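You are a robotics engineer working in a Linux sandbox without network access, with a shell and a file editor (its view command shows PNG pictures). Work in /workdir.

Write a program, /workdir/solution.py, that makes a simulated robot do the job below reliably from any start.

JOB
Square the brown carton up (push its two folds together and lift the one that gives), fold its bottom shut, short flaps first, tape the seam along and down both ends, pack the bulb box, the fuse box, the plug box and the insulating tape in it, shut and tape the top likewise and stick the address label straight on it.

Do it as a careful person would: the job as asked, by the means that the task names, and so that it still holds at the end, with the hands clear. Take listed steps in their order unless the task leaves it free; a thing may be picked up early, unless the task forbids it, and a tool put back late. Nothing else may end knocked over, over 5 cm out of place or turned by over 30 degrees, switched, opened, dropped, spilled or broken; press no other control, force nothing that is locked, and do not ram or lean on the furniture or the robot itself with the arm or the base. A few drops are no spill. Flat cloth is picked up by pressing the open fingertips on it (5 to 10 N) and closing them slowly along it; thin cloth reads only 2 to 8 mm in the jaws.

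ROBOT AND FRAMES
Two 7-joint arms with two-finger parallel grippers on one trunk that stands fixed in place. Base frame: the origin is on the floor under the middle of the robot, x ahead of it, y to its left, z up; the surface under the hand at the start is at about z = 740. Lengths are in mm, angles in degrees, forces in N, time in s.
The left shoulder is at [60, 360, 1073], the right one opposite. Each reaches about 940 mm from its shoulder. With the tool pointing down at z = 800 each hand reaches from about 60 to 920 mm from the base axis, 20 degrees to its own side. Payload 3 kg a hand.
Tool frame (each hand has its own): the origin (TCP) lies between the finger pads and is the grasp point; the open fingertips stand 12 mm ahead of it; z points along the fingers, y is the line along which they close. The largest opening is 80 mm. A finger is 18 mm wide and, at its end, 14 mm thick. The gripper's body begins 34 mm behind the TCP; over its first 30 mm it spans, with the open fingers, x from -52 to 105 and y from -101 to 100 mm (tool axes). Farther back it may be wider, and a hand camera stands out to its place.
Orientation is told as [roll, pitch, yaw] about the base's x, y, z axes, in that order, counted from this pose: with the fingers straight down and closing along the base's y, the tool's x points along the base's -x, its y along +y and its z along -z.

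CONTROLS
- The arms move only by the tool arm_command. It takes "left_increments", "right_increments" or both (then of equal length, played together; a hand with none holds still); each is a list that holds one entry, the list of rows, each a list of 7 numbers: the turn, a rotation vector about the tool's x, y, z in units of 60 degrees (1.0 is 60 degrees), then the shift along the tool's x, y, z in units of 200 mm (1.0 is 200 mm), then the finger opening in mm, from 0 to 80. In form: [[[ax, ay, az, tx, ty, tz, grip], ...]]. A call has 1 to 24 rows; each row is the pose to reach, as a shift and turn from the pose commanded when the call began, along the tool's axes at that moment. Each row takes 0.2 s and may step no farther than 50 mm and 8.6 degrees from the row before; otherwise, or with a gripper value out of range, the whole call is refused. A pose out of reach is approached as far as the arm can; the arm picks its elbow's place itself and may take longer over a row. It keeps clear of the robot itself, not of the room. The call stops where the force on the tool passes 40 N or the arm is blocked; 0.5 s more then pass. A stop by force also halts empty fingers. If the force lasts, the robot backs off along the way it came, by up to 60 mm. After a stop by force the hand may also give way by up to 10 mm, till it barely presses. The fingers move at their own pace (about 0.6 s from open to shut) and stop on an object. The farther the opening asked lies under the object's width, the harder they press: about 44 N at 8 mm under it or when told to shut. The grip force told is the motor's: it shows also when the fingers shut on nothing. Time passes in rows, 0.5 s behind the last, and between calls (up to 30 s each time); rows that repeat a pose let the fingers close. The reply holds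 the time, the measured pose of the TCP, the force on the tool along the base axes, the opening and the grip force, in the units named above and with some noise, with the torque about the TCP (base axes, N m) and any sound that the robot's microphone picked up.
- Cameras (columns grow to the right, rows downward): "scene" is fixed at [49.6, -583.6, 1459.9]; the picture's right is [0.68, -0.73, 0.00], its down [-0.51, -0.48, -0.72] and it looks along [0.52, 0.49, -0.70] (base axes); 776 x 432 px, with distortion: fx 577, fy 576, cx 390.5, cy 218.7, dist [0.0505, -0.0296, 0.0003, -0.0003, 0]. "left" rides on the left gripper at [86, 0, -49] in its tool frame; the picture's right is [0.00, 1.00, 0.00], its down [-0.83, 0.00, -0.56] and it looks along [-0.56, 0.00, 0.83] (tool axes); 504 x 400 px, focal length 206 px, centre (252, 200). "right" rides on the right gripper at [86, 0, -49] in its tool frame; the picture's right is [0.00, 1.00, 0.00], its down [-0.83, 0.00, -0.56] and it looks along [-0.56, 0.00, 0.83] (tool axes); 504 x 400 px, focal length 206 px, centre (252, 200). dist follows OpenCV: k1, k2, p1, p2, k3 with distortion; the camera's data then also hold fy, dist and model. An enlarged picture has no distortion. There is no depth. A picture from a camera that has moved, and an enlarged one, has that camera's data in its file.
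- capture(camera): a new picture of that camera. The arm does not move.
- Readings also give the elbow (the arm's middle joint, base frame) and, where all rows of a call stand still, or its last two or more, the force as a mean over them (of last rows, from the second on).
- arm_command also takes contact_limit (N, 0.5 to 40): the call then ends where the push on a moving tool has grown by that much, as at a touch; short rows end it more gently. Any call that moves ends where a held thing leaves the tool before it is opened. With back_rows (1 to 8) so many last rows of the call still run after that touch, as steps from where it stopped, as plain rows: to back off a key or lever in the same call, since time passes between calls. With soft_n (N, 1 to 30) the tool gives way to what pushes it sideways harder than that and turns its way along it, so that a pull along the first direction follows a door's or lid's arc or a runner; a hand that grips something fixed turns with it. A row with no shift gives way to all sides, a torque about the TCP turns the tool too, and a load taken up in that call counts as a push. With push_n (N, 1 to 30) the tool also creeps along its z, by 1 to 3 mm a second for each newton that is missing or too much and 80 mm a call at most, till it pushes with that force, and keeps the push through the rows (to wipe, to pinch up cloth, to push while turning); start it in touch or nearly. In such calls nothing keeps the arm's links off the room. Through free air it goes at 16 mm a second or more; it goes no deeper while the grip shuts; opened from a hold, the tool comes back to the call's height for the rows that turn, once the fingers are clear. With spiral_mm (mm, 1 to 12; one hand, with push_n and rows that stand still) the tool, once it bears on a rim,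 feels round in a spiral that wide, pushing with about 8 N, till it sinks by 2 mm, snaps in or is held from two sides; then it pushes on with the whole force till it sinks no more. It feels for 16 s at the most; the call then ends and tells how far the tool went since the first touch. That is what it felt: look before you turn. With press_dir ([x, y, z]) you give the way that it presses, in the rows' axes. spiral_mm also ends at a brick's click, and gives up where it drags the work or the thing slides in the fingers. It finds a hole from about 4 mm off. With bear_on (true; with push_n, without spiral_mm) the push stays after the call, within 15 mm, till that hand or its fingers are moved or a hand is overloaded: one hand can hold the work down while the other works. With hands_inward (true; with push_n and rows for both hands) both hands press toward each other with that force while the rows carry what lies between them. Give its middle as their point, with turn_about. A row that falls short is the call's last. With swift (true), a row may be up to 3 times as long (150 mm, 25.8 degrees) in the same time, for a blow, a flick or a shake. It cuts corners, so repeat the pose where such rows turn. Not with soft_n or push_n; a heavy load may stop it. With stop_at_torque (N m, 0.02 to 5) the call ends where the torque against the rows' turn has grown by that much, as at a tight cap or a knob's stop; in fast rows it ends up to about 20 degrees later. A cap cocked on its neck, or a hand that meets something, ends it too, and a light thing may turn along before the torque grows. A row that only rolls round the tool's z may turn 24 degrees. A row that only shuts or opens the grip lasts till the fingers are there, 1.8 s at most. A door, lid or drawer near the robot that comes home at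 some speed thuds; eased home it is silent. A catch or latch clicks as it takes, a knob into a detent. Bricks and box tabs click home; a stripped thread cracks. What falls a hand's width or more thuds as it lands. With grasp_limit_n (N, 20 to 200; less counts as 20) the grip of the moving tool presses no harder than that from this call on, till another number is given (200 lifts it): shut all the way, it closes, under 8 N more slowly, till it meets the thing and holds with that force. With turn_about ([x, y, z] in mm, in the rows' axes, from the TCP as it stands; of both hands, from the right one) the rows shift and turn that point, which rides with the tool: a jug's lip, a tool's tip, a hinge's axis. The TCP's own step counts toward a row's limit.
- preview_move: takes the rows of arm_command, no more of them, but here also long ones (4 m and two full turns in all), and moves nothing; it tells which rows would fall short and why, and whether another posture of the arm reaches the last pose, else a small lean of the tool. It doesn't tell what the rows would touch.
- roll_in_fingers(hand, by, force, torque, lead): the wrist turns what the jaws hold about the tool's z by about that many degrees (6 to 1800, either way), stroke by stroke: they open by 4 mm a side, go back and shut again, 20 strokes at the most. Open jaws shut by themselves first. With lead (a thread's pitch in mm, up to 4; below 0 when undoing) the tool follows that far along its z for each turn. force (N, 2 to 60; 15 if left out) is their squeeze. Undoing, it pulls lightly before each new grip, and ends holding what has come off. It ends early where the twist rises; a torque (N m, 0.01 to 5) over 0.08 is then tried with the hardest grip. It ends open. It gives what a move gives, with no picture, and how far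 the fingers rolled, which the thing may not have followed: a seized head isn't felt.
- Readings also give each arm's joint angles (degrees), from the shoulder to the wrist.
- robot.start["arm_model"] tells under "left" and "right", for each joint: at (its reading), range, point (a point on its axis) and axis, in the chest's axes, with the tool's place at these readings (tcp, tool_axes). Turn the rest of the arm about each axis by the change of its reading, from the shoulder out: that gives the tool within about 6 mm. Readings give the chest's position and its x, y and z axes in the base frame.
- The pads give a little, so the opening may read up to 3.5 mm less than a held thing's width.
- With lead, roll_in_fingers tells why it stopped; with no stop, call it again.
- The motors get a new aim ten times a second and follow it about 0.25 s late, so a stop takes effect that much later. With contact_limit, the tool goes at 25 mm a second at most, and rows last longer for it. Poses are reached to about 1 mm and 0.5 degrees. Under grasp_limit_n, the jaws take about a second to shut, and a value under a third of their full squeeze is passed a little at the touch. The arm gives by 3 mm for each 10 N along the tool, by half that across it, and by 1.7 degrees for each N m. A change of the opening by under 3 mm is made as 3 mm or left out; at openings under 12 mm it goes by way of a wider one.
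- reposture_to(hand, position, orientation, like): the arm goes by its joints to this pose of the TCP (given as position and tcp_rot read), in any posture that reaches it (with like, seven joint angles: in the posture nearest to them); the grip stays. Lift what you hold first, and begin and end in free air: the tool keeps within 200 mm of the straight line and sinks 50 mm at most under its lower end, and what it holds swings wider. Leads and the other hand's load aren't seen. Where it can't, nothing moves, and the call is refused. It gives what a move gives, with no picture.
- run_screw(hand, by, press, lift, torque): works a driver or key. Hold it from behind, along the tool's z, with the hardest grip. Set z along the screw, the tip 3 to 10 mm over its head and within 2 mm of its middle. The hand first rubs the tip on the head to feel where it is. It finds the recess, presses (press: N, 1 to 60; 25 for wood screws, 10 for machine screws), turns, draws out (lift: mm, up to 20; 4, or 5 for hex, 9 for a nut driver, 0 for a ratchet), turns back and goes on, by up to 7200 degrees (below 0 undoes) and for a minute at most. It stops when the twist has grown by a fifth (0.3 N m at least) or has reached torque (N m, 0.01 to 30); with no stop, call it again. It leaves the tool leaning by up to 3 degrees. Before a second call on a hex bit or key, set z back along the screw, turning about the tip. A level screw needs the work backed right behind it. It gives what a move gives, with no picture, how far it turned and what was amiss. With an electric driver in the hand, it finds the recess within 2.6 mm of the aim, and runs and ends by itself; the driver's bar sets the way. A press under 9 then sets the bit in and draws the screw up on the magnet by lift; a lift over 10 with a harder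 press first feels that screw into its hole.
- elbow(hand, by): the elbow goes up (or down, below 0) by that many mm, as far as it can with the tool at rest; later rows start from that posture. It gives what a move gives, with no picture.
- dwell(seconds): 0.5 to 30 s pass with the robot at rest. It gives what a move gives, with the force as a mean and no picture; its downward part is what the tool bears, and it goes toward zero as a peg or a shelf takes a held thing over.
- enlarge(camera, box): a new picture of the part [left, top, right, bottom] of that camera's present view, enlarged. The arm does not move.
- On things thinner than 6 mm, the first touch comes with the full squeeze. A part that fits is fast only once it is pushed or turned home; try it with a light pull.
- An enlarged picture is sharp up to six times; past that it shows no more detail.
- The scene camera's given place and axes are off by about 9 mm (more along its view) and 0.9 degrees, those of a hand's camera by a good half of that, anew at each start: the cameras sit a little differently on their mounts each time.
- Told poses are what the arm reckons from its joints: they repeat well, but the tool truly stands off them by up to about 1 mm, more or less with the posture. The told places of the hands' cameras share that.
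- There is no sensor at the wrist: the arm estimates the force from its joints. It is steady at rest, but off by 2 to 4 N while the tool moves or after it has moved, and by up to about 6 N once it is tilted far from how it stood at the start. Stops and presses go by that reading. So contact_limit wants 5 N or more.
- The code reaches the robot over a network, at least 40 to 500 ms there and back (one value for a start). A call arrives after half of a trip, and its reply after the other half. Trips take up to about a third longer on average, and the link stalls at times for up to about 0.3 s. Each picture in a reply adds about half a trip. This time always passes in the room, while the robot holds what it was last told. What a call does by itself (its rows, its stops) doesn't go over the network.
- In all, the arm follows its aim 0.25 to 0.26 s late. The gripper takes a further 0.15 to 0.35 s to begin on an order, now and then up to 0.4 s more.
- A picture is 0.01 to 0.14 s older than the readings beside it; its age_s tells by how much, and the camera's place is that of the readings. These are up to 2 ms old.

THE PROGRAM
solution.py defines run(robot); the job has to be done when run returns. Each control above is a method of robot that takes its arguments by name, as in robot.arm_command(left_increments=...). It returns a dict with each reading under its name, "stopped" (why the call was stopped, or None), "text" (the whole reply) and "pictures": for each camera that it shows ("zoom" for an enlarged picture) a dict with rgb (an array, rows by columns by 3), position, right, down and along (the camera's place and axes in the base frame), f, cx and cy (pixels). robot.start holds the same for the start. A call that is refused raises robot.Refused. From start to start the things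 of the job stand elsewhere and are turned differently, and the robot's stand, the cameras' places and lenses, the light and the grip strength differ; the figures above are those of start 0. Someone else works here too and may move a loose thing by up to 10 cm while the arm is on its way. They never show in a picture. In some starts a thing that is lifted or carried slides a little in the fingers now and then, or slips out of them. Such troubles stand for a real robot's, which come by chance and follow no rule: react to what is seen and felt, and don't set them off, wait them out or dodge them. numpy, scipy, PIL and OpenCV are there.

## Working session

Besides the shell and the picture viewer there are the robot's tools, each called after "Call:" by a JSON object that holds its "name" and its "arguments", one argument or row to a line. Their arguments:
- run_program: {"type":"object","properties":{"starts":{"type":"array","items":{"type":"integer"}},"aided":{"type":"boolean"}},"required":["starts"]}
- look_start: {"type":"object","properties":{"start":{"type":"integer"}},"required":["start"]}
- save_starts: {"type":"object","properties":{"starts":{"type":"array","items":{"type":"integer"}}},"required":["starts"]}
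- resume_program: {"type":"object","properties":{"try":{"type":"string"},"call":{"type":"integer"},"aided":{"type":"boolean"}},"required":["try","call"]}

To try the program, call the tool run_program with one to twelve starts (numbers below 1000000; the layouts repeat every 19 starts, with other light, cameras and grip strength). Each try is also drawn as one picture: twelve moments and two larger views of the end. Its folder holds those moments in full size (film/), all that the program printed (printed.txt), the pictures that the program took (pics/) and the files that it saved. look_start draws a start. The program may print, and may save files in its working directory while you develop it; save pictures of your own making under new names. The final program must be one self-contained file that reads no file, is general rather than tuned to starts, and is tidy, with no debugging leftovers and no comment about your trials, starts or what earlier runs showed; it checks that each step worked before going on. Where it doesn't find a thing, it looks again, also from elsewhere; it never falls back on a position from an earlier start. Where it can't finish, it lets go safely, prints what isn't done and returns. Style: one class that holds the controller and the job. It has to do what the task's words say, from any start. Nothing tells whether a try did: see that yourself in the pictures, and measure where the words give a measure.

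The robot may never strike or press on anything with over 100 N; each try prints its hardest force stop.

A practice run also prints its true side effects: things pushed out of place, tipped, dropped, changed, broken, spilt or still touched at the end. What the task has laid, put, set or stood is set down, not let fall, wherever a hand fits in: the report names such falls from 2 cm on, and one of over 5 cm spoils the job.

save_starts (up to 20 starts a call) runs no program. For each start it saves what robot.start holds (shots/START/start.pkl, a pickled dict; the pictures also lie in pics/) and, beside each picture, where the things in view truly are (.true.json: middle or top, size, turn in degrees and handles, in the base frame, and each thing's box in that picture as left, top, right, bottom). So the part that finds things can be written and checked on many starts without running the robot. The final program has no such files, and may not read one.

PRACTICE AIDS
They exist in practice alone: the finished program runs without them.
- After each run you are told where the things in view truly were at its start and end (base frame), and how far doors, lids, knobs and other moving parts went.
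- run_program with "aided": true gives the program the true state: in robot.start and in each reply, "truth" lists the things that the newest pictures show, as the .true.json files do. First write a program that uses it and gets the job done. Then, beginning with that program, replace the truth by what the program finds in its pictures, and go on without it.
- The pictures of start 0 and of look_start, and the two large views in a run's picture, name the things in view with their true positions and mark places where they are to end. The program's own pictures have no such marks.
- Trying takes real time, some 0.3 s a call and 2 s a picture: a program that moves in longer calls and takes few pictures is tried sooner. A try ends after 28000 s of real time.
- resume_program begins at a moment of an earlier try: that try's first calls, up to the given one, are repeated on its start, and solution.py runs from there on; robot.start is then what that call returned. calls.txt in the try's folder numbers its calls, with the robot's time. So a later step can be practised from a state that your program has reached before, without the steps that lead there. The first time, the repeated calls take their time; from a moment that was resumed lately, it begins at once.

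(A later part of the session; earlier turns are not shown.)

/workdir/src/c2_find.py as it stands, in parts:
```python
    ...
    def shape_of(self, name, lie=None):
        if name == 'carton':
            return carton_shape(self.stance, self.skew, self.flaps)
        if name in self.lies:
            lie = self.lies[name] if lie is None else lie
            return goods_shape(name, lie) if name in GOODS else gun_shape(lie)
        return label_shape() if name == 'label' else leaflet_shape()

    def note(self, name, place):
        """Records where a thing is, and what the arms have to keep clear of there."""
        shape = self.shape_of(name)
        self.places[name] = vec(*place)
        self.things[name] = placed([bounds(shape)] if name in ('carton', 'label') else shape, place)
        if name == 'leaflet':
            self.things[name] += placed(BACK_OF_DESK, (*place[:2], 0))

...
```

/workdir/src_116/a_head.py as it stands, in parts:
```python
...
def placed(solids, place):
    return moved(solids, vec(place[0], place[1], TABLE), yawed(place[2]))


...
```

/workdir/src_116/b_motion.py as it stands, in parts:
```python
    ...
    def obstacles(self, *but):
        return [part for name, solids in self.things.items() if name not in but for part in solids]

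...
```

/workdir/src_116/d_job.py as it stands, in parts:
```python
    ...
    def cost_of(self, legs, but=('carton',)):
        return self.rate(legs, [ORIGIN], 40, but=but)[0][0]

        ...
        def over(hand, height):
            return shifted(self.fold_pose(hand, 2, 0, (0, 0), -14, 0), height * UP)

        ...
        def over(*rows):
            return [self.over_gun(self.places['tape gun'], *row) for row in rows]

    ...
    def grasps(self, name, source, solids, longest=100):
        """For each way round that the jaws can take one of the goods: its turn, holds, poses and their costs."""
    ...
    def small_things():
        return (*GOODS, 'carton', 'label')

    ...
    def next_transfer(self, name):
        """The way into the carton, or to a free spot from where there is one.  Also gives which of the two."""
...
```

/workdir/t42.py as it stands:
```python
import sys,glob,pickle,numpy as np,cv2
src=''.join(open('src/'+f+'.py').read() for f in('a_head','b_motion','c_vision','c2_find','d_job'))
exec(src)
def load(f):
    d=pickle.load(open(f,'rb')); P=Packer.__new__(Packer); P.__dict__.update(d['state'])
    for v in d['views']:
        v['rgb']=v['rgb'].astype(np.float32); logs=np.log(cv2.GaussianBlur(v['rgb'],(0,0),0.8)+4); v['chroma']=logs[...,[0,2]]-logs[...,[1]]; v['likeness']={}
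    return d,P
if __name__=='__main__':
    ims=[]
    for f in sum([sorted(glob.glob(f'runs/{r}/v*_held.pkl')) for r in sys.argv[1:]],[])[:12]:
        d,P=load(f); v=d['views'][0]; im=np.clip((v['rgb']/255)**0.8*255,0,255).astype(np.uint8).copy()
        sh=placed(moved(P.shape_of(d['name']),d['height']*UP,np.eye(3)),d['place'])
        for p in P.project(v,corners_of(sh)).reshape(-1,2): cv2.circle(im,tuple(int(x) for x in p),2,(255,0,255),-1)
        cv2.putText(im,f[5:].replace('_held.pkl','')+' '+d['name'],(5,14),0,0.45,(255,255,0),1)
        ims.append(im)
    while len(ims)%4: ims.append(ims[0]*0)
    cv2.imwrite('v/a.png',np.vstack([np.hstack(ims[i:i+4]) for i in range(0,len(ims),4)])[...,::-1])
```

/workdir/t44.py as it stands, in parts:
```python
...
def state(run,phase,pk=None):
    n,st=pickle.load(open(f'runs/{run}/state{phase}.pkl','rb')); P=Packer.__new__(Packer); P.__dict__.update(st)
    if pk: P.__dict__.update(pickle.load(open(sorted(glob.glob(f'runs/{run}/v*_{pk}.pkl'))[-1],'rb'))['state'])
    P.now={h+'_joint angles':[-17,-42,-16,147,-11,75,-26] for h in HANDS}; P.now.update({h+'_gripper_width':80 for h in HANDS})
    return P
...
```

View /workdir/v/a.png

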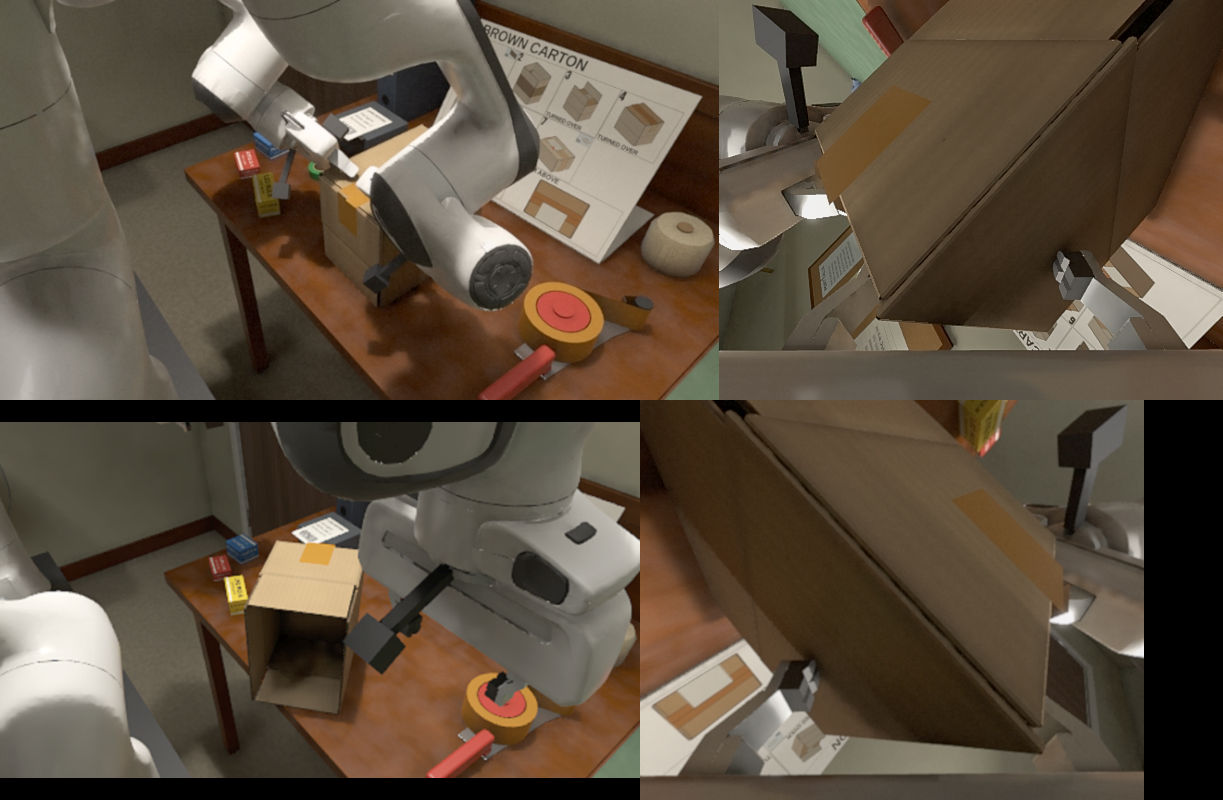

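```bash
cd /workdir; cat /tmp/a0.txt | head -40; cat > t52.py <<'EOF'
from t44 import *
P=state('117_start157',13); name='insulating tape'
print(P.places['label'],P.places['carton'],P.desk)
for where in ((608,45,0),(600,45,0),(590,45,0),(612,45,0)):
    P.note(name,where); print('---',where)
    others=P.obstacles(name,'carton'); solids=others+placed(P.shape_of('carton'),P.places['carton'])
    for turn,holds,poses,costs in P.grasps(name,P.places[name],solids):
        ok=np.flatnonzero(costs<NO_GO); b=costs.argmin()
        print(turn,'best',holds[b],'%.0f'%costs[b],'pitches',sorted(set(holds[ok,0].astype(int).tolist())),{h:[int(P.cost_of([{h:[P.over(poses[i]),poses[i]]}],P.small_things())) for i in ok[::3]] for h in HANDS})
    t=time.time(); w=P.next_transfer(name); print('next',w[0] and (w[0][:2],w[0][4]),w[1],time.time()-t)
EOF
python3 t52.py; python3 - <<'EOF'
import json
for k,v in sorted(json.load(open('/workdir/truth19.json')).items())[:1]:
    print(v['label feeder'],v['address label'])
EOF
```

```text
40 [] 0.50 0.51 0.91 0.84 0.65 0.49 0.49 0.72 14s
41 [] 0.39 0.54 0.86 0.82 0.53 0.50 0.48 0.63 14s
42 [] 0.53 0.51 0.84 0.87 0.47 0.31 0.39 0.75 15s
44 [] 0.35 0.50 0.88 0.76 0.52 0.60 0.46 0.71 15s
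46 [] 0.54 0.54 0.80 0.85 0.59 0.35 0.61 0.61 16s
48 [] 0.65 0.58 0.84 0.85 0.55 0.39 0.50 0.70 15s
50 [] 0.55 0.39 0.85 0.87 0.46 0.39 0.47 0.73 15s
52 [] 0.58 0.38 0.87 0.75 0.53 0.43 0.33 0.69 plug box[1. 1. 6.] 15s
53 [] 0.51 0.52 0.80 0.81 0.42 0.39 0.44 0.64 15s
54 [] 0.51 0.52 0.78 0.86 0.61 0.37 0.40 0.70 15s
57 [] 0.55 0.52 0.82 0.81 0.52 0.29 0.52 0.70 15s
58 [] 0.52 0.47 0.84 0.82 0.55 0.30 0.49 0.68 16s
62 [] 0.54 0.60 0.83 0.85 0.55 0.45 0.47 0.65 15s
64 [] 0.53 0.35 0.84 0.82 0.46 0.49 0.52 0.79 15s
65 [] 0.44 0.52 0.76 0.88 0.59 0.34 0.47 0.60 14s
66 [] 0.53 0.48 0.90 0.79 0.59 0.37 0.61 0.72 15s
68 [] 0.56 0.50 0.79 0.88 0.44 0.49 0.46 0.75 15s
70 [] 0.61 0.60 0.86 0.83 0.59 0.50 0.53 0.71 15s
74 [] 0.55 0.46 0.84 0.86 0.37 0.34 0.56 0.72 15s
75 [] 0.54 0.44 0.86 0.85 0.60 0.33 0.57 0.75 15s
78 [] 0.52 0.48 0.84 0.82 0.60 0.41 0.45 0.71 15s
79 [] 0.61 0.57 0.81 0.87 0.47 0.39 0.45 0.61 15s
80 [] 0.56 0.61 0.83 0.85 0.56 0.34 0.44 0.79 18s
82 [] 0.56 0.53 0.86 0.80 0.49 0.55 0.46 0.73 14s
84 [] 0.41 0.51 0.88 0.82 0.61 0.35 0.50 0.65 17s
86 [] 0.63 0.68 0.89 0.89 0.58 0.42 0.51 0.72 14s
88 [] 0.44 0.40 0.85 0.84 0.42 0.43 0.45 0.77 14s
90 [] 0.61 0.41 0.86 0.76 0.50 0.40 0.37 0.76 14s
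91 [] 0.57 0.53 0.83 0.87 0.50 0.40 0.45 0.68 14s
92 [] 0.54 0.53 0.76 0.86 0.61 0.43 0.44 0.70 14s
100 [] 0.54 0.63 0.88 0.86 0.55 0.42 0.46 0.64 14s
101 [] 0.57 0.52 0.83 0.79 0.45 0.56 0.44 0.74 14s
102 [] 0.54 0.35 0.84 0.81 0.49 0.53 0.51 0.80 15s
104 [] 0.39 0.52 0.85 0.79 0.65 0.33 0.52 0.74 13s
106 [] 0.49 0.56 0.81 0.87 0.48 0.53 0.52 0.76 12s
108 [] 0.47 0.60 0.85 0.80 0.55 0.42 0.51 0.68 11s
109 [] 0.50 0.43 0.54 0.76 0.54 0.46 0.38 0.67 12s
110 [] 0.60 0.53 0.84 0.87 0.49 0.33 0.48 0.61 11s
112 [] 0.48 0.47 0.84 0.85 0.40 0.35 0.59 0.71 11s
116 [] 0.55 0.46 0.89 0.81 0.65 0.46 0.43 0.73 13s
[674.   56.9  -1.8] [ 588.6 -199.8    0.2] 348.0
--- (608, 45, 0)
next None False 2.715479850769043
--- (600, 45, 0)
180 best [15.  0. -4.] 8 pitches [15, 20, 25] {'left': [1, 1], 'right': [2, 2]}
next ((np.float64(15.266113695079243), 'right'), array([ 588.4, -157.8, -269.8])) True 0.5310895442962646
--- (590, 45, 0)
180 best [20.  0. -4.] 4 pitches [10, 15, 20, 25, 30] {'left': [1, 1, 1, 1], 'right': [2, 2, 2, 2]}
next ((np.float64(7.648076834586382), 'right'), array([ 588.4, -157.8, -269.8])) True 0.5205588340759277
--- (612, 45, 0)
next None False 2.48866868019104
{'name': 'label feeder', 'centre': [618.0, 137.0, 777.0], 'size': [120.0, 118.0, 75.0], 'yaw': -101.0, 'tilt': 0, 'foot_top_z': [740.0, 815.0]} {'name': 'address label', 'centre': [592.0, 142.0, 815.0], 'size': [76.0, 114.0, 0.0], 'yaw': -101.0, 'tilt': 0, 'foot_top_z': [814.0, 816.0]}
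```

```bash
cd /workdir; cat t48.py; sed -n 100,163p src/a_head.py; sed -n 203,216p src/a_head.py; tail -n +41 /tmp/a0.txt | awk '{ if ($2!="[]" || NF>11) print; for(i=3;i<=10;i++) if(!(i in m)||$i<m[i]) m[i]=$i } END{for(i=3;i<=10;i++) printf "%s ", m[i]; print NR}'
```

```text
from t44 import *
from multiprocessing import Pool
import itertools
def grasp_ok(P,name,pitches,step):
    size,round_=P.lies[name],name=='insulating tape'; src=P.places[name]
    solids=P.obstacles(name,'carton')+placed(P.shape_of('carton'),P.places['carton'])
    for turn in range(0,360,step if round_ else 90):
        length,width=size[:2] if turn%180==0 else size[1::-1]
        if width<=70:
            reach=0 if round_ else length/2-12
            holds=np.array(list(itertools.product(pitches,np.unique(np.linspace(-reach,reach,5)),(-4,1))))
            if P.tightness(P.holding(size,vec(*src[:2],TABLE),src[2]+turn,holds,min(80,width+20)),solids).min()<NO_GO: return True
    return False
def one(run):
    P=state(run,10); t=pickle.load(open(sorted(glob.glob(f'runs/{run}/v*_carton.pkl'))[-1],'rb'))['truth']['box file']['centre']
    rng=np.random.default_rng(0); R=[]; foot=P.places['leaflet']*(1,1,0); P.note('leaflet',P.places['leaflet'])
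    old=placed(FROM_BOX_FILE,foot+(-30,248,0)); new=placed(FROM_BOX_FILE,(t[0]-117,t[1]-3,0))
    for name in GOODS:
        home=P.places[name].copy(); n=0
        for _ in range(200):
            p=home+rng.uniform(40,100)*heading(rng.uniform(0,360))+(0,0,rng.uniform(-15,15))
            P.things['box file']=new
            pts=laid_out(P.rectangle(*(vec(*P.lies[name][:2])/2*(0.8 if 'tape' in name else 1)))+10*UP,p[None])[0]
            if gaps(pts,P.obstacles(name,'carton')+placed(P.shape_of('carton'),P.places['carton'])).min()<15 or pts[:,0].min()<P.desk+10 or pts[:,1].max()>t[1]+125: continue
            P.note(name,p); r=[]
            for box,pit,st in((old,range(-10,31,10),30),(new,range(-10,31,10),30),(new,range(-10,41,10),15),(new,(-20,-10,0,10,20,30,40,45),15)):
                P.things['box file']=box; r.append(r[-1] if r and r[-1] else grasp_ok(P,name,pit,st))
            R.append((list(GOODS).index(name),*r)); n+=1
            if n==8: break
        del P.things[name]
    return np.array(R)
if __name__=='__main__':
    runs={}
    for r in sorted(glob.glob('runs/102_*')+glob.glob('runs/105_*')+glob.glob('runs/110_*')):
        if glob.glob(r+'/state10.pkl'): runs[int(r.split('start')[1])%19]=r[5:]
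    with Pool(2) as p: RR=p.map(one,list(runs.values()))
    for k,R in zip(runs,RR): print(k,(1-R[:,1:]).sum(0),len(R))
    R=np.vstack(RR)
    for i,n in enumerate(GOODS): print(n,(100*(1-R[R[:,0]==i,1:]).mean(0)))

def axes_from(z, y):
    return np.column_stack([np.cross(y, z), y, z])


def roll_pitch_yaw(turn):
    yaw = np.degrees(np.arctan2(turn[1, 0], turn[0, 0]))
    rest = yawed(-yaw) @ turn
    return np.r_[np.degrees(np.arctan2((-rest[1, 2], -rest[2, 0]), (rest[1, 1], rest[0, 0]))), yaw]


def angle_between(first, second):
    return np.degrees(np.arccos(np.clip((np.sum(first * second) - 1) / 2, -1, 1)))


def solid(centre, half, axes=np.eye(3), colour=None, sides=4):
    return vec(*centre), axes, vec(*half), colour, sides


def moved(solids, origin, axes):
    return [(origin + axes @ c, axes @ a, *rest) for c, a, *rest in solids]


def placed(solids, place):
    return moved(solids, vec(place[0], place[1], TABLE), yawed(place[2]))


def laid_out(points, places):
    """Points round the origin, set on the table at each of many places."""
    x, y, z = points.T
    c, s = cos(places[..., 2:]), sin(places[..., 2:])
    return np.stack([places[..., :1] + c * x - s * y, places[..., 1:2] + s * x + c * y, TABLE + z + 0 * c], -1)


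def stacked(solids):
    return (np.array([s[i] for s in solids]) for i in range(3))


def carton_shape(stance, skew=0.0, flaps=OPEN):
    """The carton's panels over the origin.  The flaps (long, short, long, short) are the upper
    ones, as angles from open toward shut.  Its length runs along x unless it stands on end."""
    width = HALF_WIDTH * vec(sin(skew), cos(skew), 0)
    length = vec(HALF_LENGTH, 0, 0)
    corners = [-length - width, length - width, length + width, width - length]
    lower = 90 if stance in ('on end', 'upright') else 0
    panels = []
    for i in range(4):
        start, end = corners[i], corners[(i + 1) % 4]
        along, half = unit(end - start), np.linalg.norm(end - start) / 2
        inward = np.cross(UP, along)
        middle = (start + end) / 2 - inward * CARD / 2
        hinge, flap = (SHORT_WALL, SHORT_FLAP) if i % 2 else (LONG_WALL, LONG_FLAP)
        panels.append(solid(middle, (half, CARD / 2, hinge), axes_from(UP, inward), 'kraft'))
        for way, angle in ((1, flaps[i]), (-1, lower)):
            tip = way * UP * cos(angle) + inward * sin(angle)
            panels.append(solid(middle + way * hinge * UP + tip * flap / 2, (half - 2, CARD / 2, flap / 2),
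                                axes_from(tip, np.cross(tip, along)), 'kraft'))
    if stance == 'lying':
        return moved(panels, UP * (width[1] + CARD), about(AHEAD, 90))
    return moved(panels, UP * (MIDDLE_LEVEL[stance] - TABLE), about(LEFT, -90 if stance == 'on end' else 0))


def goods_shape(name, size):
    return [solid(UP * size[2] / 2, vec(*size) / 2, colour=GOODS[name][1], sides=24 if 'tape' in name else 4)]

def leaflet_shape():
    """The standing leaflet, from the middle of its foot; it leans toward x."""
    lean = about(LEFT, 28.5)
    return [solid(lean @ vec(1, 0, 151), (1, 210.5, 151), lean, 'white')]


# The back of the desk is kept clear of as a whole: seen from the leaflet's foot, and from the box file beside it.
BACK_OF_DESK = [solid((360, 610, 160), (300, 400, 160)), solid((290, -610, 45), (300, 400, 45)),
                solid((330, 0, 400), (100, 1000, 400))]
BOX_FILE = [solid((0, 0, 150), (1, 30, 150), colour='slate'), solid((120, 0, 150), (119, 30, 150), colour='slate')]
FROM_BOX_FILE = [solid((290, 362, 160), (300, 400, 160))]


121 [] 0.50 0.38 0.86 0.81 0.50 0.51 0.46 0.74 tape gun[ 1.  5. -1.] 10s
131 [] 0.53 0.48 0.80 0.84 0.48 0.37 0.61 0.74 tape gun[2. 5. 1.] 11s
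0.48 0.38 0.79 0.78 0.44 0.29 0.42 0.61 12
```

```bash
cd /workdir; sed -n 217,258p src/a_head.py; sed -n 296,336p src/a_head.py; sed -n 968,1073p src/d_job.py
```

```text
def prism(sides):
    """Corners, and normals of the side faces, of a prism of half size one."""
    turns = np.arange(sides) * 360 / sides
    radius = 2 ** 0.5 if sides == 4 else 1
    corners = radius * np.column_stack([cos(turns - 180 / sides), sin(turns - 180 / sides)])
    return corners, np.column_stack([cos(turns), sin(turns)])


def ray_depths(eye, points, solids):
    """Where the ray to each point enters each solid, as a share of the way; inf where it misses."""
    centres, axes, halves = stacked(solids)
    halves = halves * np.array([[1, 1, 1] if s[4] == 4 else [0.85, 0.85, 1] for s in solids])
    origin = np.einsum('sji,sj->si', axes, eye - centres)
    way = np.einsum('sji,nj->nsi', axes, points - eye) + 1e-9
    one, two = (-halves - origin) / way, (halves - origin) / way
    enter, leave = np.minimum(one, two).max(-1), np.maximum(one, two).min(-1)
    return np.where((enter < leave) & (leave > 0), enter, np.inf)


def gaps(points, solids):
    """Distance of each point from the nearest solid."""
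    least = np.full(points.shape[:-1], np.inf)
    for centre, axes, half, _, sides in solids:
        local = (points - centre) @ axes
        out = np.abs(local) - half
        if sides > 4:
            out = np.stack([np.hypot(local[..., 0], local[..., 1]) - half[0], out[..., 2]], -1)
        outside = np.maximum(out, 0)
        least = np.minimum(least, np.sqrt((outside * outside).sum(-1)) + np.minimum(out.max(-1), 0))
    return least


def corners_of(solids):
    signs = np.array(list(itertools.product((-1, 1), repeat=3)))
    return np.vstack([centre + signs * half @ axes.T for centre, axes, half, _, _ in solids])


def bounds(solids):
    low, high = corners_of(solids).min(0), corners_of(solids).max(0)
    return solid((low + high) / 2, (high - low) / 2)


            swing = Rotation.from_matrix(last[hand][1].T @ axes).as_rotvec()
            rows[hand] += [(last[hand][0] + share * (position - last[hand][0]),
                            last[hand][1] @ Rotation.from_rotvec(share * swing).as_matrix(), opening)
                           for share in np.linspace(0, 1, max(count, 1) + 1)[1:]]
        last.update(goals)
    return rows


def increment(start, pose):
    """A row of arm_command."""
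    turn = np.degrees(Rotation.from_matrix(start[1].T @ pose[1]).as_rotvec())
    return np.r_[turn / 60, (pose[0] - start[0]) @ start[1] / 200, pose[2]].tolist()


def pose_at(pose, place):
    """A pose that was laid out round the origin, for a place."""
    return vec(place[0], place[1], 0) + yawed(place[2]) @ pose[0], yawed(place[2]) @ pose[1], pose[2]


def at_place(legs, place):
    return [{key: [pose_at(pose, place) for pose in value] if key in HANDS else value for key, value in leg.items()}
            for leg in legs]


def touching(point, axes, spot, opening):
    """The pose that brings a spot of the tool frame to a point."""
    return point - axes @ spot, axes, opening


def shifted(pose, shift, opening=None):
    return pose[0] + shift, pose[1], pose[2] if opening is None else opening


def leaning(hand, lean):
    """Fingers down and closing along y, with the hand leaning out to its own side."""
    return about(AHEAD, -SIDE[hand] * lean) @ FINGERS_DOWN


def both(pose_of, rows, **pace):
    """A leg in which both hands go through pose_of(hand, *row)."""
    return dict({hand: [pose_of(hand, *row) for row in rows] for hand in HANDS}, **pace)
                del self.things[name]
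                if not self.find_inside([self.look(hand)], name):
                    self.find_again(name)
        return name in self.packed

    # ------------------------------------------------------------------ the label

    @staticmethod
    def label_pose(edge, flip, x, z, pitch, opening):
        """Fingers one over the other, their tips so far beyond and above the label's near edge."""
        axes = axes_from(vec(cos(pitch), 0, -sin(pitch)), flip * vec(sin(pitch), 0, cos(pitch)))
        return touching(edge + vec(x, 0, z), axes, vec(0, 0, 12), opening)

    def label_taking(self, hand, flip):
        def tips(*rows):
            return [self.label_pose(vec(-57, 0, LABEL_LEVEL), flip, x, z, 38, opening) for x, z, opening in rows]

        return [{hand: tips((-50, 110, 30), (-35, 3, 30)), 'step': 15}, {hand: tips((14, 0, 30)), 'step': 5, 'hold': 1},
                {hand: tips((19, 12, 30)), 'step': 4}, {hand: tips((19, 13, 0)), 'hold': 6},
                {hand: tips((21, 28, 0), (27, 38, 0), (29, 51, 0), (35, 62, 0)), 'step': 4},
                {hand: tips((35, 150, 0)), 'step': 8}]

    def label_laying(self, hand, flip, azimuth=None):
        """With an azimuth, the left hand holds the carton from there while the finger is pulled off the glue."""
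        def tips(*rows):
            return [self.label_pose(vec(-57, LABEL_ASIDE, self.top()), flip, *row) for row in rows]

        legs = [{hand: tips((48, 150, 38, 0), (48, 80, 38, 0)), 'step': 6, 'hold': 1},
                {hand: tips((47, 72, 38, 0), (36, 62, 38, 0), (30, 50, 40, 0), (28, 38, 42, 0), (26, 28, 46, 0),
                            (26, 20, 50, 0)), 'step': 3, 'hold': 1},
                {hand: tips((26, 20, 50, 12)), 'hold': 3}, {hand: tips((0, 45, 50, 12)), 'step': 3},
                {hand: tips((-30, 110, 50, 12)), 'step': 10}]
        if azimuth is None:
            return legs
        over, near, down = (self.holding_down(88, z, azimuth) for z in (90, 20, -4))
        aside = shifted(over, vec(0, 90, 30))
        return [*legs[:2], {'left': [aside, over, near]}, {'left': [down], 'step': 6, 'hold': 2}, *legs[2:],
                {'left': [over], 'step': 15}]

    def laying_costs(self, places, tries=20):
        """How well the label can be laid at each of the places, best with the carton held."""
        return np.minimum(self.rate(self.label_laying('right', 1, 40), places, tries)[0] / 2,
                          self.rate(self.label_laying('left', 1), places, tries)[0] + 20)

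    def label_access(self, place):
        return self.access(place, SHUT, at_place(self.label_taking('right', 1), self.places['label']), 'label')

    def label_pressing(self, hand, flip):
        """Both fingertips on each third of the label."""
        def tips(x, z):
            return touching(vec(x, LABEL_ASIDE, self.top() + z), yawed(90 - 90 * flip) @ FINGERS_DOWN, 12 * UP, 24)

        return [{hand: [tips(x, z) for z in heights]} for x in (-42, 0, 42) for heights in ((25, 6), (-6,), (25,))]

    def label_seen(self):
        """The label's place on the carton, from the carton's own; None if it isn't seen there."""
        frame = self.frame_of(False)
        hand = self.face(vec(*frame[:2], self.top()), (260, 320), range(-60, 61, 30), (75, 85))
        view = self.look(hand, self.things['carton'], 20)
        shape = [solid((0, 0, self.top() - TABLE), (57, 38, 0.2), colour='white')]
        quality, place = self.locate([view], shape, frame, 90, 45, 10)
        return (place - frame) @ yawed(frame[2]) if quality > 0.15 else None

    def label(self):
        if not self.label_taken or self.label_seen() is None:
            hand = self.face(vec(*self.places['label'][:2], LABEL_LEVEL), (220, 280), range(-60, 61, 30), (65, 80))
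            if not self.find_near(hand, 'label', 8):
                return False
            self.lay_label()
        place = self.label_seen()
        if place is None:
            return False
        frame = self.frame_of(False)
        frame += yawed(frame[2]) @ (place - LABEL_ASIDE * LEFT)
        legs = min((at_place(self.label_pressing(hand, flip), frame) for hand in HANDS for flip in (1, -1)),
                   key=self.cost_of)
        hand, = legs[0]
        self.stage(legs)
        for near, down, up in zip(legs[::3], legs[1::3], legs[2::3]):
            self.play([dict(near, hold=2)])
            self.feel(hand, rows_between(self.aim, down, 1.5, 1)[hand], lambda force, _: force[2] > 9)
            self.play([up])
        self.rise()
        if abs(place[2]) > 5:
            print(f'The label sits {abs(place[2]):.0f} degrees askew.')
        return True

    def label_ways(self):
        """Ways to bring the label on the carton where that stands: cost, hand, flip, the legs to take and to lay it."""
        for hand, flip in itertools.product(HANDS, (1, -1)):
            taking = at_place(self.label_taking(hand, flip), self.places['label'])
            cost = self.cost_of(taking, ['label'])
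            for azimuth in (None, 20, 40, 60) if hand == 'right' else (None,):
                laying = at_place(self.label_laying(hand, flip, azimuth), self.frame_of(False))
                yield cost + self.cost_of(laying) + 40 * (azimuth is None), hand, flip, taking, laying

    def lay_label(self):
        """Peels the label off its feeder by its near edge and lays it on the carton, the far edge first."""
        def lay():
            self.perform(laying)
            self.empty(hand)

        if min(way[0] for way in self.label_ways()) >= NO_GO:
            self.carry_for([self.laying_costs], False, 100, self.label_access)
        _, hand, flip, taking, laying = min(self.label_ways(), key=lambda way: way[0])
        self.perform(taking, ('label', 'carton'))
```

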